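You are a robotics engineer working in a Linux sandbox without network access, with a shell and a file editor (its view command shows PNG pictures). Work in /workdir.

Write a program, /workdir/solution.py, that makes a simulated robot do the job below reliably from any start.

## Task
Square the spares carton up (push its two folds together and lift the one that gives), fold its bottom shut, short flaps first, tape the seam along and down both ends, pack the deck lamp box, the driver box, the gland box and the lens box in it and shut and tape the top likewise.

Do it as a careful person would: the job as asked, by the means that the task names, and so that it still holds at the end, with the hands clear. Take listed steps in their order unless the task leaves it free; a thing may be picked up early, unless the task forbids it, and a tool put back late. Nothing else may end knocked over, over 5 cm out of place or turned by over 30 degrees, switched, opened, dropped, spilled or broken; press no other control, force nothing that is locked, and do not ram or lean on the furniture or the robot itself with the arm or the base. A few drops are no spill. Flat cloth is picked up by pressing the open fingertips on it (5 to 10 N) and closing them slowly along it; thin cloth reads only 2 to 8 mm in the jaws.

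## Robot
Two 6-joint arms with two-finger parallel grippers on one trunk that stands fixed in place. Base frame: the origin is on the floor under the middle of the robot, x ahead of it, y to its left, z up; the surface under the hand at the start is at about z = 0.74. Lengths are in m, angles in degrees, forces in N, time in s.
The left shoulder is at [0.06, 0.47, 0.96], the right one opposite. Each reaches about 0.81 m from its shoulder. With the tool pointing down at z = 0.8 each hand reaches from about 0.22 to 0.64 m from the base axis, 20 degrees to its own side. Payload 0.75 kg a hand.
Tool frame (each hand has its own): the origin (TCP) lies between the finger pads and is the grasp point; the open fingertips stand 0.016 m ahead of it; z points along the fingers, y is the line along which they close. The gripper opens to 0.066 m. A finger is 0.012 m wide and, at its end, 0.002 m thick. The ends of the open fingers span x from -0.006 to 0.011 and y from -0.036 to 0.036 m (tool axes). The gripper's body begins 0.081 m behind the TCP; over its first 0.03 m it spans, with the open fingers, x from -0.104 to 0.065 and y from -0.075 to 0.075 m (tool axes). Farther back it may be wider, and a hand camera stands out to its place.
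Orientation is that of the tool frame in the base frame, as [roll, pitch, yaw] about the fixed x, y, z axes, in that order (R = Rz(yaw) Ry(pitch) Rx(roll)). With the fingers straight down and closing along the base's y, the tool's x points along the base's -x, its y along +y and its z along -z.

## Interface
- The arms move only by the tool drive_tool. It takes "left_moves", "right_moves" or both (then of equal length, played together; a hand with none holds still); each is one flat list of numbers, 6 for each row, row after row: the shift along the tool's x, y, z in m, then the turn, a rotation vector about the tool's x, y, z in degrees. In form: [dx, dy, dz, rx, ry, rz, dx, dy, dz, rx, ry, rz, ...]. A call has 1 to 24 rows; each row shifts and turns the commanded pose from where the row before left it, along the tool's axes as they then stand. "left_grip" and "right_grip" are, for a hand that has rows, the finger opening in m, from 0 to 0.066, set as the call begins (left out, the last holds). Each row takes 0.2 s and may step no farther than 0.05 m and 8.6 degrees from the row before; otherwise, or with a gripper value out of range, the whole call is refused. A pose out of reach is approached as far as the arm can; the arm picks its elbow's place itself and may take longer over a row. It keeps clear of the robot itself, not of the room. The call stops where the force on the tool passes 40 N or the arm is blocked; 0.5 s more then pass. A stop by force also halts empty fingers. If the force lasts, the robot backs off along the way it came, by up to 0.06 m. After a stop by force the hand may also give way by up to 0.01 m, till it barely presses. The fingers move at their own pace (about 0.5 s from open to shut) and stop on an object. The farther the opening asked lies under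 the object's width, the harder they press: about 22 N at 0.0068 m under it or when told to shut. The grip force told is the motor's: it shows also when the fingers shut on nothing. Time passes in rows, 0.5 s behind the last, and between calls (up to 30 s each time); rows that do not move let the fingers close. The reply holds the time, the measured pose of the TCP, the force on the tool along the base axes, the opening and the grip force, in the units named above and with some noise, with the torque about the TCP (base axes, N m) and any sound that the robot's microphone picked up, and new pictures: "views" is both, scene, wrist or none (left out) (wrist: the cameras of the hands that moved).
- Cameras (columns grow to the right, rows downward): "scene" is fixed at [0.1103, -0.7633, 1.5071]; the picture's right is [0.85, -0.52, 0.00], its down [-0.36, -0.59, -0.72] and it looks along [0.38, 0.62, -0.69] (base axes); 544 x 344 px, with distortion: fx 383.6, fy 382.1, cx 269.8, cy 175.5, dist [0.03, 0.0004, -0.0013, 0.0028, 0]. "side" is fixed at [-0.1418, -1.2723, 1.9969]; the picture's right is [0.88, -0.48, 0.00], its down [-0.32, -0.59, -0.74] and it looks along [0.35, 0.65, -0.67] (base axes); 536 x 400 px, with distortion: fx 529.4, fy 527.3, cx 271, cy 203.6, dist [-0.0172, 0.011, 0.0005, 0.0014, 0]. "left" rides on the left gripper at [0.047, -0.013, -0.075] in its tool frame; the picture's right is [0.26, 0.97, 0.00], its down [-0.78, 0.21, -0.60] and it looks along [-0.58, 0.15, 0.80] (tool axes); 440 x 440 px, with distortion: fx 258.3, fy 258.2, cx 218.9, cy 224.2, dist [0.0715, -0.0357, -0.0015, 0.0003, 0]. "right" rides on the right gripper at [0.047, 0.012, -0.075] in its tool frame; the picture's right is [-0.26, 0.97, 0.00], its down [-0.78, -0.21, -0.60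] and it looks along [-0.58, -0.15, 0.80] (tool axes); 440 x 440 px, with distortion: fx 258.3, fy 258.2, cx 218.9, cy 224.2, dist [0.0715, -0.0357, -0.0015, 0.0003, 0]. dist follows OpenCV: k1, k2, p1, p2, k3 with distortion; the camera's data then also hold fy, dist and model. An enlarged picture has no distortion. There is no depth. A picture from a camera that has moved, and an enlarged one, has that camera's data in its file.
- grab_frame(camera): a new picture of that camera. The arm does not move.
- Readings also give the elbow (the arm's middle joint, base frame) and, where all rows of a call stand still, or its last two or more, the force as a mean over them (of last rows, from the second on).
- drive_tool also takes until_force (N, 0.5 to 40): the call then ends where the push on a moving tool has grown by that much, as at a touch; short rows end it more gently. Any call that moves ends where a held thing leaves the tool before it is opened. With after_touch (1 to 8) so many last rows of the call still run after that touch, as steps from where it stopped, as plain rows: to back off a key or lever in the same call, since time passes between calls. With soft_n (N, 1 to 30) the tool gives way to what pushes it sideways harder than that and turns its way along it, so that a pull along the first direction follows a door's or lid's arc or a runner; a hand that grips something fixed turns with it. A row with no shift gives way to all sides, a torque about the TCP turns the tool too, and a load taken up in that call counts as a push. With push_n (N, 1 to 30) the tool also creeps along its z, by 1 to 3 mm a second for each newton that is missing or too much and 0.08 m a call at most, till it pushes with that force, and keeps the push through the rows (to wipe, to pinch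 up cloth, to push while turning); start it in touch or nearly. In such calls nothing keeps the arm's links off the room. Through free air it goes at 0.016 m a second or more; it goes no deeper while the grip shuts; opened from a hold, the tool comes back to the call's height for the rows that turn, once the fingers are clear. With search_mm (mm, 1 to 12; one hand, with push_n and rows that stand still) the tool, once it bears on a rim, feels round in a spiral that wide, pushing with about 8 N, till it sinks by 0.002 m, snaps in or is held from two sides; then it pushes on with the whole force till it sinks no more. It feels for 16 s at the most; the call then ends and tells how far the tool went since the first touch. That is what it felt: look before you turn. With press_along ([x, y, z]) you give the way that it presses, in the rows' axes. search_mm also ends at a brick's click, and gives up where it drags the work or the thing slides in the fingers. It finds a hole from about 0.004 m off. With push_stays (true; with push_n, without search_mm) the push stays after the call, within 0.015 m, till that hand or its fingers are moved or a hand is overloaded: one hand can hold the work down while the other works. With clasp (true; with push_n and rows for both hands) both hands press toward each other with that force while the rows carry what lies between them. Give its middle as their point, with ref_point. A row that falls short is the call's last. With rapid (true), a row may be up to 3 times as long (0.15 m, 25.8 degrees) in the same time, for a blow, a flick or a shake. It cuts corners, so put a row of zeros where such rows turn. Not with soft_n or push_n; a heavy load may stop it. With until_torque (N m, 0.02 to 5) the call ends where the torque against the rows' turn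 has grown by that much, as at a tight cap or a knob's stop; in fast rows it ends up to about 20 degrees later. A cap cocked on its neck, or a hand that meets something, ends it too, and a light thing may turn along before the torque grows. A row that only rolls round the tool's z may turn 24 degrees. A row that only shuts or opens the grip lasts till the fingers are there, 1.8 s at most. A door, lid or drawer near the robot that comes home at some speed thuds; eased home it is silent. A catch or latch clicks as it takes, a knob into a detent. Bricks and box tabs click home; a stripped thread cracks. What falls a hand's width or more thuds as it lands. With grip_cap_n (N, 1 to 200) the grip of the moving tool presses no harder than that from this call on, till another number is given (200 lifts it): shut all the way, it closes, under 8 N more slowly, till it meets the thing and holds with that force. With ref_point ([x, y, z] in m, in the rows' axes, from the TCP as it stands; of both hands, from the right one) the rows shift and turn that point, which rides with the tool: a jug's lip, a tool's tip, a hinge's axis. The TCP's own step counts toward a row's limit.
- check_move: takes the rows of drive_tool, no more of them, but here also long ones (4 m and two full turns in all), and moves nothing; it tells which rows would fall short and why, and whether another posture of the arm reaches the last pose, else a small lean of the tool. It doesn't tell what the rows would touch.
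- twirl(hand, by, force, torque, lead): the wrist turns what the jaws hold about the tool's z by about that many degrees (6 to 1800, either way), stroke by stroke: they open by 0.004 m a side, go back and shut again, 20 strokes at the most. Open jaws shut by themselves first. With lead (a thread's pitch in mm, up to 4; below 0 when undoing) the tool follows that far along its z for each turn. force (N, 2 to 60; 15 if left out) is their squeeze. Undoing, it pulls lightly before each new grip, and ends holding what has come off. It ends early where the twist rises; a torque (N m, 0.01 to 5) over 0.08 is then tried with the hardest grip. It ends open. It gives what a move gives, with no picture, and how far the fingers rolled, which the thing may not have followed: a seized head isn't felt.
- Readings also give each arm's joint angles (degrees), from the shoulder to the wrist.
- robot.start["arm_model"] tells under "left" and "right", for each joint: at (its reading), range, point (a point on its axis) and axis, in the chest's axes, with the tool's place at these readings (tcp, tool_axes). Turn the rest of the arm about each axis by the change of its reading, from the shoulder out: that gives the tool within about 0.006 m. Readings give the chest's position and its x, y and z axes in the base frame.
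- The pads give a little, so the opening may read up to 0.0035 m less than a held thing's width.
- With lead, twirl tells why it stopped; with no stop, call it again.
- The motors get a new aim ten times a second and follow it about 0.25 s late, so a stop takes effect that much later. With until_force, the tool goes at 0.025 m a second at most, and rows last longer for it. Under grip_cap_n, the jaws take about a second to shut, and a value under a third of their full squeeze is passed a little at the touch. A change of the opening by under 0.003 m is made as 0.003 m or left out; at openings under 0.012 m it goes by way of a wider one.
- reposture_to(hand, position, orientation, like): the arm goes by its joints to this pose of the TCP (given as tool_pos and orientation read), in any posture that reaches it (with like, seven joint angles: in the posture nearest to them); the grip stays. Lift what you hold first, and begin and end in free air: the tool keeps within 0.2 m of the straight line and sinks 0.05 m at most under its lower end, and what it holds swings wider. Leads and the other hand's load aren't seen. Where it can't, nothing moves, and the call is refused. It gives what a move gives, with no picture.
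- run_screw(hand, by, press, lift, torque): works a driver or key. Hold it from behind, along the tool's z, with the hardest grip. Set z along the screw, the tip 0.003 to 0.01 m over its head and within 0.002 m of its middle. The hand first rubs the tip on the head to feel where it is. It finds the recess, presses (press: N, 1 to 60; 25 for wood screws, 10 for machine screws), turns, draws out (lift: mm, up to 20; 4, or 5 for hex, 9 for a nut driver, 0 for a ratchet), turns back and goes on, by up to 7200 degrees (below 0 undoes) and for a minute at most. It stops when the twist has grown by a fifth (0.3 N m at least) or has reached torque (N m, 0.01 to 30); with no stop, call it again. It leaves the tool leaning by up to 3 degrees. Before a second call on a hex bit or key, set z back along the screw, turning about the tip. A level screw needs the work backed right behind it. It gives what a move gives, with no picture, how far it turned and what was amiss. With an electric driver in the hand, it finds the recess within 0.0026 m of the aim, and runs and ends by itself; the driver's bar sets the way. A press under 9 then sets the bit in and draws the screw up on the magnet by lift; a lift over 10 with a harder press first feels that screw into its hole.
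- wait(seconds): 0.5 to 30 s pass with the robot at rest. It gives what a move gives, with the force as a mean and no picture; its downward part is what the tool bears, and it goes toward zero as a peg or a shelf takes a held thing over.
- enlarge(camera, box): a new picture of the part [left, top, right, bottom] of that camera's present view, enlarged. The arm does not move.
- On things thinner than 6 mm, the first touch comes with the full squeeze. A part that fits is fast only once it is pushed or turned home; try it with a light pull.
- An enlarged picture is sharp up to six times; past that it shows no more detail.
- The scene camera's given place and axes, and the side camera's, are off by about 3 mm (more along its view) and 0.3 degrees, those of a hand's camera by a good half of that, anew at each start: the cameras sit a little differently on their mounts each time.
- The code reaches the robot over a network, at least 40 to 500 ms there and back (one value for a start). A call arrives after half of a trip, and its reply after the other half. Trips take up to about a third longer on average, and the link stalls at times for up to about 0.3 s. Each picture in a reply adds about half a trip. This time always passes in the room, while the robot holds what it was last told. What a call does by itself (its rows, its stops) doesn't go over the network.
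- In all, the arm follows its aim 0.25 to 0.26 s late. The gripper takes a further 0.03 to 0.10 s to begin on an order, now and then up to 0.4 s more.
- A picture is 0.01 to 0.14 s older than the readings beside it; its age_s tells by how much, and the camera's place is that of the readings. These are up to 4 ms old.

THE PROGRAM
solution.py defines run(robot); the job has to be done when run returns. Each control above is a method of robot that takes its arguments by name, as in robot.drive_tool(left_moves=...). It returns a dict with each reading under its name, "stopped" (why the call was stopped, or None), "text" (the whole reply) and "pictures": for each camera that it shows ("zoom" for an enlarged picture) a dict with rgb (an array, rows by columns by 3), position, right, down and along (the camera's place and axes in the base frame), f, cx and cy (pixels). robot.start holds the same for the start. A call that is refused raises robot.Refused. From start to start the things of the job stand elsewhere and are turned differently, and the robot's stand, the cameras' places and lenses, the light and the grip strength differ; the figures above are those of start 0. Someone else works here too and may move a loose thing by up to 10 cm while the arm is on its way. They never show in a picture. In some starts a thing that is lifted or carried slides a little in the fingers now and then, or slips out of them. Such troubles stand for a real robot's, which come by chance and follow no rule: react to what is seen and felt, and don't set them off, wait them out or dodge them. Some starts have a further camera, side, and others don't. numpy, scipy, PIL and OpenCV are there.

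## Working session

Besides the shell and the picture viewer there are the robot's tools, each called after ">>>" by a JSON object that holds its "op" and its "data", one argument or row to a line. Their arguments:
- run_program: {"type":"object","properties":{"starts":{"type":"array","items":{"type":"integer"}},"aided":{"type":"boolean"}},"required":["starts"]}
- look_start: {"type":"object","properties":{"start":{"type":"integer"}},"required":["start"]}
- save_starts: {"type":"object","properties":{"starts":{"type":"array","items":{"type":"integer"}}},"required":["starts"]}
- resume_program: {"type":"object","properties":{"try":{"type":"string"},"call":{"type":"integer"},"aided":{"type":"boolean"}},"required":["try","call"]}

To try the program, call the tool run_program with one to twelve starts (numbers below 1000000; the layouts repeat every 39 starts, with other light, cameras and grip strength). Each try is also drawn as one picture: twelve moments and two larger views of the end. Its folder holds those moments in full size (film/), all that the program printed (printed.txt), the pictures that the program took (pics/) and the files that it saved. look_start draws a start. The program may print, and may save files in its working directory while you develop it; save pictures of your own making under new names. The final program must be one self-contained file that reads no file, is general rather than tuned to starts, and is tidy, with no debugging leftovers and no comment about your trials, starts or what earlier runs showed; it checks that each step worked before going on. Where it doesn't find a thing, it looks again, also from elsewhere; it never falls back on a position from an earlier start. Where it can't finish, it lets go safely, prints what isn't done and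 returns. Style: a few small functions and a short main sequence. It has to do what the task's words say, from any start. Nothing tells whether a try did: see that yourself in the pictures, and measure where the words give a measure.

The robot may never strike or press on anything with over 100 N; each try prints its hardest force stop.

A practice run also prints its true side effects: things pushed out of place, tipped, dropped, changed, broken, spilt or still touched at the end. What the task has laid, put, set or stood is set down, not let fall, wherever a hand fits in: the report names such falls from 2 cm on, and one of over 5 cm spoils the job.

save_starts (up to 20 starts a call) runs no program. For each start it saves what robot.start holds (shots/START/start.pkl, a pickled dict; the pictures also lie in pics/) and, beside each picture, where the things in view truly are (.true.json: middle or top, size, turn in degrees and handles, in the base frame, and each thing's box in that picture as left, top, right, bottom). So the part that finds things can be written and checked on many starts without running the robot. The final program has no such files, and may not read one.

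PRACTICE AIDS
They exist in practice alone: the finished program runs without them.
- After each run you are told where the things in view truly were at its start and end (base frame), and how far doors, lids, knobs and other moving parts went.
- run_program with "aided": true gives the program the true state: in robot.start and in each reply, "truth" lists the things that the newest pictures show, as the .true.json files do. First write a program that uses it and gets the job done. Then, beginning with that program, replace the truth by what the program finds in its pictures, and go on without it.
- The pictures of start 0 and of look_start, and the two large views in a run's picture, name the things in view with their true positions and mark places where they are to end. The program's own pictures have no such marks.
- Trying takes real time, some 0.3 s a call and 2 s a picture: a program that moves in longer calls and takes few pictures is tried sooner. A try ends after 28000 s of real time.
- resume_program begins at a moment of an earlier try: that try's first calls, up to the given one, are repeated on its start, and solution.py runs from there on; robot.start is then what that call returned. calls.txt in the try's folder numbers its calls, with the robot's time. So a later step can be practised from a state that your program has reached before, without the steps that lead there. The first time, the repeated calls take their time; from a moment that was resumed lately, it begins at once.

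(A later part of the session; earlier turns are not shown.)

```bash
cd /workdir/dev; wc -l *.py; cat mk.sh; cat core.py
```

```text
   103 aid.py
    99 aid_072.py
   138 base.py
    22 body.py
   112 chk.py
   396 core.py
   377 core_074.py
   395 core_076.py
    88 dbg.py
   245 find.py
   202 find_074.py
   225 find_076.py
    25 fit.py
    12 grid.py
   148 job.py
   121 job_074.py
   140 job_076.py
    67 kin.py
    27 lab.py
    30 lay.py
     6 looks.py
    30 main.py
   442 old_steps.py
   165 sight.py
   449 steps.py
   343 steps_070.py
   397 steps_072.py
   403 steps_074.py
   433 steps_076.py
   141 survey.py
    61 things.py
    22 vis.py
  5864 total
#!/bin/bash
cd /workdir; (cat dev/core.py dev/sight.py dev/survey.py dev/things.py dev/find.py dev/steps.py dev/job.py dev/dbg.py dev/aid.py; cat) > solution.py; python3 -m py_compile solution.py
import copy
import itertools
from contextlib import suppress
from functools import partial

import cv2
import numpy as np
from scipy import ndimage
from scipy.optimize import least_squares
from scipy.spatial.transform import Rotation

HANDS = ("left", "right")
TABLE = 0.74
OPEN = 0.066
TIP = 0.016


class Failed(Exception):
    """A step could not be done."""


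# ---------------------------------------------------------------- geometry

def vec(*values):
    return np.array(values, float)


X, Y, Z = np.eye(3)


def sin(angle):
    return np.sin(np.radians(angle))


def cos(angle):
    return np.cos(np.radians(angle))


def wrap(angle, period=360):
    return (angle + period / 2) % period - period / 2


def norm(v):
    return float(np.linalg.norm(v))


def unit(v):
    return v / norm(v)


def heading(angle):
    return vec(cos(angle), sin(angle), 0)


def azimuth(v):
    return float(np.degrees(np.arctan2(v[1], v[0])))


def spin(rotvec):
    """Rotation matrix of a rotation vector in degrees."""
    return cv2.Rodrigues(np.radians(np.asarray(rotvec, float)))[0]


def turn_of(matrix):
    return np.degrees(Rotation.from_matrix(matrix).as_rotvec())


def aim(az, el, roll=0):
    """Tool axes for fingers that point along azimuth az, el below the horizon."""
    return spin(Z * az) @ spin(Y * (90 + el)) @ spin(Z * roll)


def tips(point, axes):
    """Tool pose that has the middle of the fingertips at the point."""
    return point - TIP * axes[:, 2], axes


def moved(pose, shift):
    return pose[0] + shift, pose[1]


def up(pose, height):
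    return moved(pose, Z * height)


def steps_between(a, b, step, turn):
    return int(max(norm(b[0] - a[0]) / step, norm(turn_of(a[1].T @ b[1])) / turn)) + 1


def blend(a, b, count):
    turn = turn_of(a[1].T @ b[1])
    return [(a[0] + (b[0] - a[0]) * i / count, a[1] @ spin(turn * i / count))
            for i in range(1, count + 1)]


# -------------------------------------------------------------- kinematics

SHOULDER = {"left": vec(0.06, 0.47, 0.96), "right": vec(0.06, -0.47, 0.96)}
MIRROR = {"left": -1, "right": 1}
UPPER_ARM, FOREARM, HAND = vec(0.05955, 0, 0.3), 0.3, 0.1997
JOINT_LOW = vec(-175, -104, 2, -175, -105, -175)
JOINT_HIGH = vec(175, 70, 178, 175, 126, 175)
REACH, BODY_EDGE = 0.598, vec(0.18, 0.83)
HAND_CORNERS = np.array(list(itertools.product((-0.025, 0.045), (-0.062, 0.062), (-0.075, -0.05, -0.025))))
SAG = vec(0, 0.205, 0.12, 0.9, 0.4, 0.9)
PLAY = vec(0.17, 0.24, 0.14, 0.18, 0.27, 0.18)
PLAY_PER_LOAD = vec(0, 0.125, 0.07, 0, 0, 0)


def chain(hand, q):
    """Elbow, wrist and tool positions and the axes of forearm, wrist and tool."""
    side = MIRROR[hand]
    upper = spin(Z * side * q[0]) @ spin(Y * q[1])
    fore = upper @ spin(Y * q[2])
    rolled = fore @ spin(Z * side * q[3])
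    tool = rolled @ spin(Y * q[4]) @ spin(Z * side * q[5])
    elbow = SHOULDER[hand] + upper @ UPPER_ARM
    wrist = elbow + fore[:, 2] * FOREARM
    return elbow, wrist, wrist + tool[:, 2] * HAND, fore, rolled, tool


def forward(hand, q):
    parts = chain(hand, q)
    return parts[2], parts[5]


def stretch(hand, pose):
    return norm(pose[0] - pose[1][:, 2] * HAND - SHOULDER[hand])


def postures(hand, pose):
    """The two sets of joint angles that reach a pose, or none."""
    side, upper, span = MIRROR[hand], norm(UPPER_ARM), stretch(hand, pose)
    if not 0.15 < span < REACH:
        return []
    d = pose[0] - pose[1][:, 2] * HAND - SHOULDER[hand]
    crank = np.arctan2(UPPER_ARM[0], UPPER_ARM[2])
    lift = np.arccos((upper ** 2 + span ** 2 - FOREARM ** 2) / (2 * upper * span))
    bend = np.arccos((span ** 2 - upper ** 2 - FOREARM ** 2) / (2 * upper * FOREARM))
    q1, q2, q3 = np.degrees([np.arctan2(d[1], d[0]),
                             np.arctan2(np.hypot(d[0], d[1]), d[2]) - lift - crank, bend + crank])
    m = (spin(Z * q1) @ spin(Y * (q2 + q3))).T @ pose[1]
    q4, q5, q6 = np.degrees([np.arctan2(m[1, 2], m[0, 2]), np.arccos(np.clip(m[2, 2], -1, 1)),
                             np.arctan2(m[2, 1], -m[2, 0])])
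    return [vec(side * q1, q2, q3, side * q4, q5, side * q6),
            vec(side * q1, q2, q3, side * wrap(q4 + 180), -q5, side * wrap(q6 + 180))]


def nearest_posture(hand, pose, last):
    options = [last + wrap(q - last) for q in postures(hand, pose)]
    return min(options, key=lambda q: np.abs(q - last).sum()) if options else None


def leeway(hand, poses, q):
    """Degrees that the joints keep from their ends, and from a flip, along the poses."""
    least = min((q - JOINT_LOW).min(), (JOINT_HIGH - q).min())
    for a, b in zip(poses, poses[1:]):
        for pose in blend(a, b, steps_between(a, b, 0.02, 4)):
            last, q = q, nearest_posture(hand, pose, q)
            if q is None:
                return -360
            least = min(least, (q - JOINT_LOW).min(), (JOINT_HIGH - q).min(), 30 - np.abs(q - last).max())
    return least


def best_posture(hand, poses):
    """Leeway and joint angles at the first pose from which the others follow best."""
    options = [(leeway(hand, poses, q), q) for q in postures(hand, poses[0])]
    return max(options, default=(-360, None), key=lambda o: min(o[0], 15) - 0.01 * np.abs(o[1][[3, 5]]).sum())


def within_reach(hand, poses):
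    """Whether the arm can follow the poses, with its hand clear of the robot's own front edge."""
    corners = np.concatenate([point + HAND_CORNERS @ axes.T for point, axes in poses])
    return (max(stretch(hand, pose) for pose in poses) < REACH - 0.008 and best_posture(hand, poses)[0] > 4
            and np.hypot(*np.maximum(corners[:, ::2] - BODY_EDGE, 0).T).min() > 0.02)


def gravity(hand, q, load):
    """Torque of the arm's weight and its load (kg, place in the tool) about each joint."""
    elbow, wrist, point, fore, rolled, tool = chain(hand, q)
    side, root = MIRROR[hand], SHOULDER[hand]
    masses = [((root + elbow) / 2, 0.8, 2), ((elbow + wrist) / 2, 0.6, 3),
              (wrist + 0.075 * tool[:, 2], 0.9, 6), (point + tool @ load[1], load[0], 6)]
    axes = [(root, Z), (root, fore[:, 1]), (elbow, fore[:, 1]), (wrist, side * fore[:, 2]),
            (wrist, rolled[:, 1]), (wrist, side * tool[:, 2])]
    return vec(*[sum(9.81 * mass * (axis[1] * (at - on)[0] - axis[0] * (at - on)[1])
                     for at, mass, joints in masses if j < joints) for j, (on, axis) in enumerate(axes)])


# ------------------------------------------------------------------ motion

NO_LOAD = (0.0, vec(0, 0, 0))
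HOME = {"left": (vec(0.33, 0.28, 1.0), aim(-40, 80)), "right": (vec(0.33, -0.36, 1.0), aim(20, 80))}


class Arm:
    """Where an arm is meant to be, and the command that gets it there despite sag and friction."""

    def __init__(self, hand, reading):
        self.hand, self.errors = hand, np.zeros(12)
        self.load, self.taken_from = NO_LOAD, None
        self.reset(reading)

    def reset(self, reading):
        """Start anew from the readings; the command is only a guess until the next move by the joints."""
        self.q, self.way, self.sure = joints_in(reading, self.hand) + self.errors[:6], np.zeros(6), False
        self.sent = self.command(self.truly(reading), self.q)

    def truly(self, reading):
        return corrected(self.hand, joints_in(reading, self.hand), self.errors, pose_in(reading, self.hand))

    def command(self, pose, q=None):
        q = nearest_posture(self.hand, pose, self.q) if q is None else q
        if q is None:
            raise Failed(f"a place is out of the {self.hand} arm's reach")
        self.way = np.clip(self.way + (q - self.q) / 0.06, -1, 1)
        self.goal, self.q = pose, q
        torque = gravity(self.hand, q, self.load)
        lead = self.way * (PLAY + PLAY_PER_LOAD * np.abs(torque)) - SAG * torque
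        return moved(forward(self.hand, q + lead - self.errors[:6]), -self.errors[6:9])

    def row_to(self, pose):
        point, axes = self.sent
        self.sent = pose
        return [float(v) for v in (*(axes.T @ (pose[0] - point)), *turn_of(axes.T @ pose[1]))]


def pose_in(reading, hand):
    return (vec(*reading[hand + "_tool_pos"]),
            Rotation.from_euler("xyz", reading[hand + "_orientation"], degrees=True).as_matrix())


def joints_in(reading, hand):
    return np.delete(reading[hand + "_joint angles"], 2)


def corrected(hand, q, errors, pose):
    """Where something on the hand truly is, given the errors of the joints' zeros and of the arm's place."""
    read, true = forward(hand, q), forward(hand, q + errors[:6])
    turn = true[1] @ read[1].T
    return true[0] + errors[6:9] + turn @ (pose[0] - read[0]), turn @ pose[1]


class Rig:
    """Both arms, moved through poses in the base frame."""

    def __init__(self, robot):
        self.robot, self.reading, self.heard = robot, robot.start, ""
        self.arms = {hand: Arm(hand, robot.start) for hand in HANDS}

    def call(self, name, **arguments):
        self.reading = getattr(self.robot, name)(**arguments)
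        self.heard += "".join(line for line in self.reading["text"].splitlines() if "heard" in line)
        return self.reading

    def goal(self, hand):
        return self.arms[hand].goal

    def at(self, hand):
        return self.arms[hand].truly(self.reading)

    def force(self, hand):
        return vec(*self.reading[hand + "_ft_force"])

    def width(self, hand):
        return self.reading[hand + "_width"]

    def holds(self, hand):
        return self.arms[hand].taken_from is not None and self.width(hand) > 0.015

    def release(self, hand, width=OPEN):
        self.arms[hand].load, self.arms[hand].taken_from = NO_LOAD, None
        with suppress(Failed):
            self.grip(**{hand: width})

    def check(self, *hands):
        """Fail if the last call didn't run to its end; the hands then start anew from where they are."""
        if self.reading["stopped"] or "out of reach" in self.reading["text"]:
            for hand in HANDS if self.reading["stopped"] else hands:
                self.arms[hand].reset(self.reading)
            raise Failed(f"a move was cut short ({self.reading['stopped'] or 'out of reach'})")

    def rows_to(self, commands):
        count = max(steps_between(self.arms[hand].sent, pose, 0.049, 8.5) for hand, pose in commands.items())
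        legs = {hand: blend(self.arms[hand].sent, pose, count) for hand, pose in commands.items()}
        return [{hand: self.arms[hand].row_to(leg[i]) for hand, leg in legs.items()} for i in range(count)]

    def play(self, rows, **extra):
        for i in range(0, len(rows), 24):
            self.call("drive_tool", **{hand + "_moves": [v for row in rows[i:i + 24] for v in row[hand]]
                                       for hand in rows[0]}, **extra)
            self.check(*rows[0])

    def move(self, step=0.04, turn=7.5, rest=0, grips=None, squeeze=None, **paths):
        """Take the named hands through their poses together."""
        paths, rows = {hand: path if isinstance(path, list) else [path] for hand, path in paths.items()}, []
        for hand, path in paths.items():
            if leeway(hand, [self.goal(hand)] + path, self.arms[hand].q) == -360:
                raise Failed(f"a place is out of the {hand} arm's reach")
        for i in range(max(map(len, paths.values()))):
            ends = {hand: path[min(i, len(path) - 1)] for hand, path in paths.items()}
            count = max(steps_between(self.goal(hand), end, step, turn) for hand, end in ends.items())
            for poses in zip(*[blend(self.goal(hand), end, count) for hand, end in ends.items()]):
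                rows += self.rows_to({hand: self.arms[hand].command(pose) for hand, pose in zip(ends, poses)})
        self.play(rows + [{hand: [0.0] * 6 for hand in paths}] * rest, **({"grip_cap_n": squeeze} if squeeze else {}),
                  **{hand + "_grip": width for hand, width in (grips or {}).items()})

    def shift(self, step=0.04, **shifts):
        self.move(step=step, **{hand: moved(self.goal(hand), by) for hand, by in shifts.items()})

    def grip(self, squeeze=200, **widths):
        self.move(rest=2 if squeeze == 200 else 6, grips=widths, squeeze=squeeze, **{hand: self.goal(hand) for hand in widths})

    def settle(self, tolerance=0.002, **poses):
        """Take out what the readings still show between the hands and these poses."""
        for _ in range(2):
            errors = {hand: pose[0] - self.at(hand)[0] for hand, pose in poses.items()}
            errors = {hand: np.clip(e, -0.015, 0.015) for hand, e in errors.items() if norm(e) > tolerance}
            if errors:
                self.shift(**errors)

    def strain(self, hand):
        """How hard the hand bears down, by its force or by how far it is held up; 1 is a firm touch."""
        return vec(self.force(hand)[2] / 8, (self.at(hand)[0][2] - self.goal(hand)[0][2]) / 0.005)

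    def bear(self, **paths):
        """Take the hands through their poses, as much higher or lower as makes them bear on what is there."""
        self.move(step=0.012, **{hand: up(path[0], 0.009) for hand, path in paths.items()})
        lifts, free = dict.fromkeys(paths, 0.0065), {hand: self.strain(hand) for hand in paths}
        for poses in zip(*paths.values()):
            while True:
                self.move(step=0.02, turn=4, **{hand: up(pose, lifts[hand]) for hand, pose in zip(paths, poses)})
                strains = {hand: (self.strain(hand) - free[hand]).max() for hand in paths}
                light = [hand for hand in paths if strains[hand] < 1 and lifts[hand] > -0.016]
                lifts = {hand: lift + (-0.0025 if hand in light else 0.0025 * (strains[hand] > 2.2)) for hand, lift in lifts.items()}
                if not light:
                    break

    def push_along(self, **paths):
        """Take the hands through their poses against a resistance, leading them by as much as they lag."""
        leads = dict.fromkeys(paths, 0.0)
        for i in range(1, len(paths["right"])):
            ways = {hand: unit(path[i][0] - path[i - 1][0]) for hand, path in paths.items()}
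            for _ in range(3):
                self.move(step=0.012, turn=4, **{hand: moved(paths[hand][i], leads[hand] * way) for hand, way in ways.items()})
                lags = {hand: (paths[hand][i][0] - self.at(hand)[0]) @ way for hand, way in ways.items()}
                lags = {hand: lag if norm(self.force(hand)) < 19 else min(lag, 0) for hand, lag in lags.items()}
                leads = {hand: np.clip(leads[hand] + np.clip(lag, -0.004, 0.008), 0, 0.035) for hand, lag in lags.items()}
                if max(lags.values()) < 0.004:
                    break

    def swing(self, hand, q):
        """Go by the joints to these angles; in halves where the way is too curved."""
        ahead = copy.copy(self.arms[hand])
        ahead.sent = ahead.command(forward(hand, q), q)
        angles = Rotation.from_matrix(ahead.sent[1]).as_euler("xyz", degrees=True)
        try:
            self.call("reposture_to", hand=hand, position=ahead.sent[0].tolist(),
                      orientation=angles.tolist(), like=np.insert(q, 2, 0).tolist())
        except self.robot.Refused:
            if np.abs(q - self.arms[hand].q).max() < 20:
                raise Failed(f"the {hand} arm can't get to a place") from None
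            self.swing(hand, (q + self.arms[hand].q) / 2)
            return self.swing(hand, q)
        ahead.sure, self.arms[hand] = True, ahead
        self.check(hand)

    def reposture(self, hand, *poses):
        """Go by the joints to the first pose, in the posture that suits the others."""
        q = best_posture(hand, poses)[1]
        if q is None:
            raise Failed(f"a place is out of the {hand} arm's reach")
        self.swing(hand, q)

    def travel(self, **paths):
        """Take the hands through free air to their first poses, ready to follow the others."""
        straight = {hand: path[0] for hand, path in paths.items() if self.arms[hand].sure
                    and leeway(hand, [self.goal(hand), *path], self.arms[hand].q) > min(8, best_posture(hand, path)[0] - 1)}
        for hand in paths:
            if hand not in straight:
                self.reposture(hand, *paths[hand])
        if straight:
            self.move(**straight)

    def go_home(self, *hands):
        for hand in hands:
            self.travel(**{hand: [HOME[hand]]})

    def look(self, camera):
        """A new picture, with its camera where it truly is."""
        view = View(self.robot.grab_frame(camera=camera)["pictures"][camera])
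        if camera in HANDS:
            view.mount(camera, joints_in(self.reading, camera))
            view.correct(self.arms[camera].errors)
        return view
```

```bash
cd /workdir/dev; cat sight.py survey.py things.py
```

```text
# ------------------------------------------------------------------- sight

SPANS = (40, 28, 18, 12, 8, 5, 4)


class View:
    """A picture, its camera, and how far off that camera may be from where it is said to be."""

    def __init__(self, picture):
        self.eye = vec(*picture["position"])
        self.axes = np.column_stack([picture[key] for key in ("right", "down", "along")])
        self.lens = np.array([[picture["f"], 0, picture["cx"]],
                              [0, picture.get("fy", picture["f"]), picture["cy"]], [0, 0, 1]])
        self.dist = vec(*picture.get("dist", [0] * 5))
        self.hand, self.doubt, self.off = None, np.repeat((0.4, 0.003), 3), np.zeros(6)
        self.rgb = cv2.GaussianBlur(picture["rgb"].astype(np.float32), (0, 0), 0.8) + 2
        red, green, blue = np.log(self.rgb).transpose(2, 0, 1)
        self.tint, self.hue = red - blue, red - 2 * green + blue

    def mount(self, hand, q):
        self.hand, self.q, self.read = hand, q, (self.eye, self.axes)

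    def correct(self, errors):
        eye, self.axes = corrected(self.hand, self.q, errors, self.read)
        self.eye, self.off = eye + self.axes @ errors[9:], np.zeros(6)

    def camera(self, off=None):
        off = self.off if off is None else off
        return self.eye + off[3:], spin(off[:3]) @ self.axes

    def pixels(self, points):
        eye, axes = self.camera()
        local = (points - eye) @ axes
        x, y = np.moveaxis(local[..., :2] / np.maximum(local[..., 2:], 1e-3), -1, 0)
        k1, k2, p1, p2, _ = self.dist
        r2 = np.minimum(x * x + y * y, 1.8)
        gain = 1 + k1 * r2 + k2 * r2 * r2
        return (self.lens[0, 2] + self.lens[0, 0] * (x * gain + 2 * p1 * x * y + p2 * (r2 + 2 * x * x)),
                self.lens[1, 2] + self.lens[1, 1] * (y * gain + 2 * p2 * x * y + p1 * (r2 + 2 * y * y)))

    def sample(self, image, points):
        """The image's values where the points appear; NaN outside it."""
        columns, rows = self.pixels(points)
        return ndimage.map_coordinates(image, [rows, columns], order=1, cval=np.nan)

    def hide(self, panels):
        """Black out what these panels cover."""
        cover = np.zeros(self.tint.shape, np.uint8)
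        cv2.fillConvexPoly(cover, cv2.convexHull(np.column_stack(self.pixels(panels.reshape(-1, 3))).astype(np.int32)), 1)
        self.rgb[cover > 0], self.tint[cover > 0], self.hue[cover > 0] = 2, 0, 0

    def card(self):
        """1 on card or tape, 0 on other things, NaN on the dark robot."""
        bright = self.rgb[..., 0] > 90
        counts, levels = np.histogram(self.tint[bright], 60, (0.2, 0.8))
        counts = ndimage.gaussian_filter1d(counts.astype(float), 2)
        level = levels[24 + np.argmax(np.sqrt(counts[24:]) * (1 + np.sqrt(counts[:36])) ** 0.3)]
        share = np.clip((self.tint - level) / 0.2 + 1.1, 0, 1) * (np.abs(self.hue + 0.1) < 0.3)
        return self.unless_robot(share)

    def unless_robot(self, image):
        light, grey = self.rgb.max(2), np.hypot(self.tint, self.hue)
        robot = (light < 45) & (grey < 0.6) | (light < 85) & (grey < 0.25)
        return np.where(ndimage.binary_dilation(ndimage.binary_opening(robot, iterations=3), iterations=2), np.nan, image)

    def colour(self, tint, hue, least):
        """1 where the picture has more than the least share of this colour."""
        share = (self.tint * tint + self.hue * hue - 1.5 * np.abs(self.tint * hue - self.hue * tint)) / (tint ** 2 + hue ** 2)
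        return np.clip((share - least) / 0.15, 0, 1) * (self.rgb.max(2) > 35)

    def thing(self, near, browner=0.5):
        """1 on what is unlike the table around the place, unless it is just somewhat browner, as card is."""
        ring = vec(*near[:2], TABLE) + [radius * heading(az) for radius in (0.07, 0.1, 0.13) for az in range(0, 360, 10)]
        layers = (self.tint, self.hue, np.log(self.rgb.max(2)))
        table = np.array([self.sample(layer, ring) for layer in layers]).T
        table = table[(np.abs(table[:, :2] - (0.3, -0.1)) < 0.17).all(1)]
        if len(table) < 6:
            return np.zeros_like(self.tint)
        tint, hue, light = (layer - level for layer, level in zip(layers, np.median(table, 0)))
        unlike = np.max([tint / browner, -tint / 0.16, np.abs(hue) / 0.22, light / 0.35], 0)
        return self.unless_robot(np.clip(2 * unlike - 1.5, 0, 1))


def panel(corner, one, other):
    return np.array([corner, corner + one, corner + one + other, corner + other])


def block(middle, axes, size):
    """The six faces of a cuboid."""
    e = (axes * size).T
    return np.array([panel(middle - e.sum(0) / 2 + far * e[i], e[i - 1], e[i - 2])
                     for i in range(3) for far in (0, 1)])


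def drum(middle, axes, radius, length):
    """A cylinder about the third axis."""
    return np.concatenate([block(middle, axes @ spin(Z * angle), (2 * radius, 0.398 * radius, length))
                           for angle in np.arange(0, 180, 22.5)])


def hits(panels, eye, rays):
    """For each ray the multiple of it at which it first meets a panel; infinite if it meets none."""
    one, other = panels[:, 1] - panels[:, 0], panels[:, 3] - panels[:, 0]
    inverse = np.linalg.inv(np.stack([one, other, np.cross(one, other)], -1))
    start, along = np.einsum("fij,fj->fi", inverse, eye - panels[:, 0]), np.einsum("fij,nj->nfi", inverse, rays)
    far = -start[:, 2] / np.where(along[..., 2] == 0, 1e-12, along[..., 2])
    at = start[:, :2] + far[..., None] * along[..., :2]
    return np.where((far > 0) & (np.abs(at - 0.5) <= 0.5).all(-1), far, np.inf).min(1)


def edge_points(panels, count=14):
    edges = np.roll(panels, -1, 1) - panels
    points = panels[:, :, None] + edges[:, :, None] * ((np.arange(count) + 0.5) / count)[:, None]
    return points.reshape(-1, 3), np.repeat(edges.reshape(-1, 3), count, 0)


def match_outline(view, image, panels, span):
    """Where the thing's outline lies in the image, searched within span pixels of the model's."""
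    eye, axes = view.camera()
    points, edges = edge_points(panels)
    rays, across = points - eye, np.cross(points - eye, edges)
    length = np.linalg.norm(across, axis=1) / np.linalg.norm(rays, axis=1)
    across /= (length * view.lens[0, 0] + 1e-12)[:, None]
    ahead, behind = (np.isfinite(hits(panels, eye, rays + k * across)) for k in (1, -1))
    index = np.flatnonzero(ahead != behind)
    across = across[index] * np.where(behind[index], 1, -1)[:, None]
    steps = np.arange(-span - 4, span + 5)
    values = view.sample(image, points[index, None] + across[:, None] * steps[:, None])
    windows = np.lib.stride_tricks.sliding_window_view(values, 9, axis=1)
    contrast = np.nan_to_num(windows @ vec(1, 1, 1, 1, 0, -1, -1, -1, -1) / 4)
    best = np.argmax(contrast - 0.3 * np.abs(steps[4:-4]) / span, 1)
    rows = np.arange(len(index))
    found, in_sight = contrast[rows, best] > 0.55, np.isfinite(windows[:, span]).all(1)
    offset = np.nan_to_num(steps[4 + best] + windows[rows, best, 2:7].sum(1) - 2.5)
    normals = np.cross(rays[index] + across * offset[:, None], edges[index])
    normals /= np.linalg.norm(normals, axis=1, keepdims=True)
    weight = length[index] / np.linalg.norm(rays[index], axis=1)
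    good = found & in_sight & (np.abs(offset) < 2.2)
    return index[found], normals[found] @ axes, np.sqrt(weight[found]), weight[good].sum(), weight[in_sight].sum()


def fit(views, images, model, guess, spread, spans=SPANS):
    """Model values, refined with the cameras, whose outline fits the images; and the share of it that does."""
    count, doubts = len(guess), np.concatenate([spread] + [view.doubt for view in views])
    x = np.concatenate([np.zeros(count)] + [view.off / view.doubt for view in views])
    for span in spans:
        panels = model(guess + x[:count] * spread)
        matches = [match_outline(view, image, panels, span) for view, image in zip(views, images)]

        def misfit(x):
            points, parts = edge_points(model(guess + x[:count] * spread))[0], [x]
            for view, off, (index, normals, weight, _, _) in zip(views, (x * doubts)[count:].reshape(-1, 6), matches):
                eye, axes = view.camera(off)
                local = (points[index] - eye) @ axes
                error = view.lens[0, 0] * (local * normals).sum(1) / np.linalg.norm(local, axis=1)
                parts.append(0.8 * weight * error / (1 + (4 * error / span) ** 2) ** 0.25)
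            return np.concatenate(parts)

        x = least_squares(misfit, x, method="lm", max_nfev=5 * (len(x) + 1), diff_step=None).x
        for view, off in zip(views, (x * doubts)[count:].reshape(-1, 6)):
            view.off = off
    good, in_sight = np.sum([match[3:] for match in matches], 0)
    return guess + x[:count] * spread, good / (in_sight + 0.2)


# ------------------------------------------------------------------ survey

LONG, SHORT, TALL, FLAP = 0.22, 0.15, 0.102, 0.076
ERROR_SIZES = vec(0.9, 0.6, 0.6, 2.7, 2.7, 2.7, 0.005, 0.005, 0.003, 0.0018, 0.0018, 0.0018)


def flat_model(place):
    """The flat carton; its place is that of the middle of its lower long wall."""
    middle, f, u = vec(*place[:2], TABLE), heading(place[2]), heading(place[2] + 90)
    return np.array([panel(middle - half * f + start * u + low * Z, 2 * half * f, length * u + rise * Z)
                     for half, start, low, length, rise in (
                         (0.127, -0.108, 0.002, 0.216, 0), (0.123, -0.036, 0.0105, 0.142, -0.005),
                         (0.127, -0.258, 0.011, 0.216, 0.002), (0.123, -0.256, 0.006, 0.142, -0.005),
                         (0.05, -0.261, 0.007, 0.372, -0.003))])


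def flat_middle(place):
    return vec(*place[:2], TABLE) - 0.075 * heading(place[2] + 90)


def plan(views, images, height, cell, low=(0.05, -0.9), high=(0.8, 0.45)):
    """The images as seen from above on a level, and the places of the cells."""
    places = np.stack(np.meshgrid(*[np.arange(a, b, cell) for a, b in zip(low, high)], TABLE + height), -1)[:, :, 0]
    values = np.array([view.sample(image, places) for view, image in zip(views, images)])
    known = np.isfinite(values).sum(0)
    return np.where(known, np.nansum(values, 0) / np.maximum(known, 1), np.nan), places


def find_patch(seen, places, size, yaws):
    """Middle and turn of the rectangle that best fits what is seen from above."""
    cell = places[0, 1, 0] - places[0, 0, 0]
    half = int(0.8 * max(size) / cell)
    x, y = np.meshgrid(*[np.arange(-half, half + 1) * cell] * 2)
    best = (-np.inf,)
    for yaw in yaws:
        beyond = np.maximum(np.abs(x * cos(yaw) + y * sin(yaw)) - size[0] / 2,
                            np.abs(y * cos(yaw) - x * sin(yaw)) - size[1] / 2)
        kernel = (beyond < 0) * 2.0 - (beyond < 0.2 * min(size))
        score = cv2.filter2D(np.nan_to_num(seen - 0.5), -1, kernel / (beyond < 0).sum())
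        best = max(best, (score.max(), *places.reshape(-1, 3)[score.argmax()][:2], yaw))
    return vec(*best[1:])


def spot_flat(views):
    rough = find_patch(*plan(views, [view.card() for view in views], 0.01, 0.01), (0.25, 0.37), range(-48, 60, 6))
    return rough + 0.075 * heading(rough[2] + 90)


def viewing_pose(hand, target, az, el, roll, distance):
    """Tool pose from which the hand's camera sees the target, above the fingers, from that direction."""
    sight = vec(-0.7, -0.15 * MIRROR[hand], 0.7)
    axes = aim(az, el, roll) @ spin(unit(np.cross(sight, Z)) * np.degrees(np.arccos(unit(sight)[2])))
    return target - axes @ (unit(sight) * distance + vec(0.047, 0.012 * MIRROR[hand], -0.075)), axes


def nearest_viewing_pose(hand, target, az, el, distance):
    """The pose with the most similar view that the arm reaches with ease."""
    def reached(change):
        pose = viewing_pose(hand, target, az + change[0], el + change[1], 0, distance + change[2] / 400)
        return pose if stretch(hand, pose) < REACH - 0.015 and best_posture(hand, [pose])[0] > 5 else None

    changes = sorted(itertools.product(range(-60, 61, 10), range(-24, 13, 6), range(-16, 81, 16)), key=norm)
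    for pose in filter(None, map(reached, changes)):
        return pose
    raise Failed(f"a place is out of the {hand} camera's sight")


def viewpoints(hand, target, count):
    """Poses in free air that see the target with the wrist in the most different postures."""
    options = []
    for turn, el, roll, distance in itertools.product((-50, -25, 0, 25, 50), (42, 58, 75), range(-135, 225, 45),
                                                      (0.36, 0.44, 0.52)):
        pose = viewing_pose(hand, target, azimuth(target - SHOULDER[hand]) + turn, el, roll, distance)
        wrist = pose[0] - HAND * pose[1][:, 2]
        room, q = best_posture(hand, [pose])
        if room > 10 and abs(q[4]) > 20 and min(pose[0][2] + 0.06, wrist[2]) > 0.99 and 0.22 < pose[0][0] < 0.47 > wrist[0]:
            options.append((np.r_[q, distance * 500, el], pose))
    chosen = [min(options, key=lambda o: o[0][6] - o[0][7])]
    while len(chosen) < count:
        chosen.append(max(options, key=lambda o: min(norm((o[0] - c[0])[3:6] * (1, 1.5, 0.7)) for c in chosen)
                          - 0.6 * o[0][6] + o[0][7]))
    return [pose for _, pose in sorted(chosen, key=lambda o: o[0][5])]


def arm_errors(views, place):
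    """Errors of both arms, and the flat carton's place, that make the views fitted to it agree."""
    middle, sizes = flat_middle(place), np.concatenate([ERROR_SIZES, ERROR_SIZES, (0.05, 0.05, 10)])
    seen = [view.camera() for view in views]

    def misfit(x):
        values, parts = x * sizes, [x]
        for view, (eye, axes) in zip(views, seen):
            view.correct(values[:12] if view.hand == "left" else values[12:24])
            turn = view.axes @ axes.T
            error = np.concatenate([turn_of(turn @ spin(-Z * values[26])) / 0.6,
                                    (view.eye + turn @ (middle - eye) - flat_middle(place + values[24:])) / 0.0015])
            parts.append(error / (1 + error @ error / 12) ** 0.25)
        return np.concatenate(parts)

    x = least_squares(misfit, np.zeros(27)).x
    agreeing = np.linalg.norm(misfit(x)[27:].reshape(-1, 6), axis=1) < 5
    return (x * sizes)[:12], (x * sizes)[12:24], place + (x * sizes)[24:], agreeing


def loose_fit(view, place):
    """Fit a view of an uncalibrated hand to the flat carton."""
    view.doubt, image, tries = np.repeat((4, 0.02), 3), view.card(), []
    for guess in (place, spot_flat([view])):
        eye, axes = view.camera(np.zeros(6))
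        turn = spin(Z * (place[2] - guess[2]))
        shift = flat_middle(place) + turn @ (eye - flat_middle(guess)) - eye
        view.off = np.concatenate([turn_of(turn), shift])
        tries.append((fit([view], [image], flat_model, place, np.full(3, 1e-6))[1] - 0.01 * len(tries), view.off))
    quality, view.off = max(tries, key=lambda t: t[0])
    view.doubt = np.repeat((0.5, 0.002), 3)
    return quality


def calibrate(rig):
    """Find the flat carton and, from pictures of it, how far the arms truly are from their readings."""
    for hand in HANDS:
        rig.reposture(hand, HOME[hand])
    for _ in range(3):
        rig.reposture("right", viewing_pose("right", vec(0.38, -0.28, TABLE), 20, 66, 0, 0.47))
        views = [rig.look("right"), rig.look("scene")]
        place, views = spot_flat(views), []
        for hand in ("right", "left"):
            for pose in viewpoints(hand, flat_middle(place), 6):
                rig.reposture(hand, pose)
                views.append(rig.look(hand))
            rig.reposture(hand, HOME[hand])
        good = [view for view in views if loose_fit(view, place) > 0.85]
        *errors, place, agreeing = arm_errors(good, place)
        if all(sum(view.hand == hand for view in itertools.compress(good, agreeing)) >= 4 for hand in HANDS):
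            for hand, values in zip(HANDS, errors):
                rig.arms[hand].errors = values
                rig.arms[hand].reset(rig.reading)
            return place
    raise Failed("the flat carton wasn't found")


# ------------------------------------------------------------------ things

LYING, BOTTOM_UP, ON_SIDE, UPRIGHT = range(4)
MIDDLE_HEIGHT = (0.077, 0.127, 0.077, 0.053)
BOXES = {"lens box": vec(0.088, 0.044, 0.026), "deck lamp box": vec(0.052, 0.052, 0.042),
         "gland box": vec(0.066, 0.05, 0.032), "driver box": vec(0.075, 0.046, 0.03)}
GUN_HEIGHT, ROLLER, GUN_GRASP = TABLE + 0.029, vec(0.1415, -0.05, 0), tips(vec(-0.042, -0.018, -0.023), aim(0, 95, 180))
END = {"left": 1, "right": -1}
PARKING_Y = 0.285


class Places:
    """Where the work is done: x, y and the carton's heading; farther out where the table's edge is."""

    def __init__(self, edge):
        out = max(edge - 0.18, 0) / 2
        self.squaring, self.bottom_up, self.on_side, self.upright, self.packing = out * X + (
            (0.33, -0.03, 90), (0.335, -0.05, 90), (0.355, -0.06, 95), (0.335, -0.04, 95), (0.335, 0.035, 100))
        self.taping = vec(0.315, -0.125, 112) + out * vec(1, 0.3, 160)
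        self.parking = np.arange(max(edge + 0.045, 0.285), 0.605, 0.002)


class Carton:
    """Where the carton is, and how many quarter turns it has made about its long side."""

    def __init__(self, stance, x, y, az, shear=0.0, *flaps):
        self.stance, self.place, self.az, self.shear, self.flaps = stance, vec(x, y, az), az, shear, flaps or (0, 0, 0, 0)
        self.along, self.across = heading(az), heading(az - 90)
        self.rim = MIDDLE_HEIGHT[stance] + 0.05

    def at(self, along, across, height):
        return vec(*self.place[:2], TABLE + height) + along * self.along + across * self.across

    def near(self, place, tolerance):
        return norm((self.place - place) / tolerance) < 1

    def folded(self, short, long):
        return Carton(self.stance, *self.place, 0, short, short, long, long)

    def model(self):
        axes = np.column_stack([self.along, self.across, Z * cos(self.shear) + self.along * sin(self.shear)])
        if self.stance in (LYING, ON_SIDE):
            width = 0.254 if self.stance == LYING else 0.179
            return block(self.at(0, width / 2 - 0.127, 0) + 0.0775 * axes[:, 2], axes, (0.229, width, 0.155))
        hinges = [(end * 0.113 * self.along, 0.074 * self.across) for end in (1, -1)]
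        hinges += [(end * 0.077 * self.across, 0.112 * self.along) for end in (1, -1)]
        flaps = [panel(self.at(0, 0, self.rim) + out - half, 2 * half, FLAP * (Z * cos(angle) - unit(out) * sin(angle)))
                 for (out, half), angle in zip(hinges, self.flaps)]
        return np.concatenate([block(self.at(0, 0, self.rim / 2 + 0.001), axes, (0.229, 0.155, self.rim + 0.002)), flaps])

    def toward(self, place, share):
        return Carton(self.stance, *(self.place + share * (vec(*place) - self.place)))


def gun_model(middle, axes):
    roll = drum(middle + axes @ vec(0.034, 0.0095, 0), axes, 0.053, 0.05)
    handle = block(middle + axes @ vec(-0.089, -0.018, 0), axes, (0.129, 0.022, 0.034))
    tape = panel(middle + axes @ vec(0.074, 0.044, -0.024), axes @ vec(0.072, -0.082, 0), axes @ vec(0, 0, 0.048))
    return np.concatenate([roll, handle, [tape]])
```

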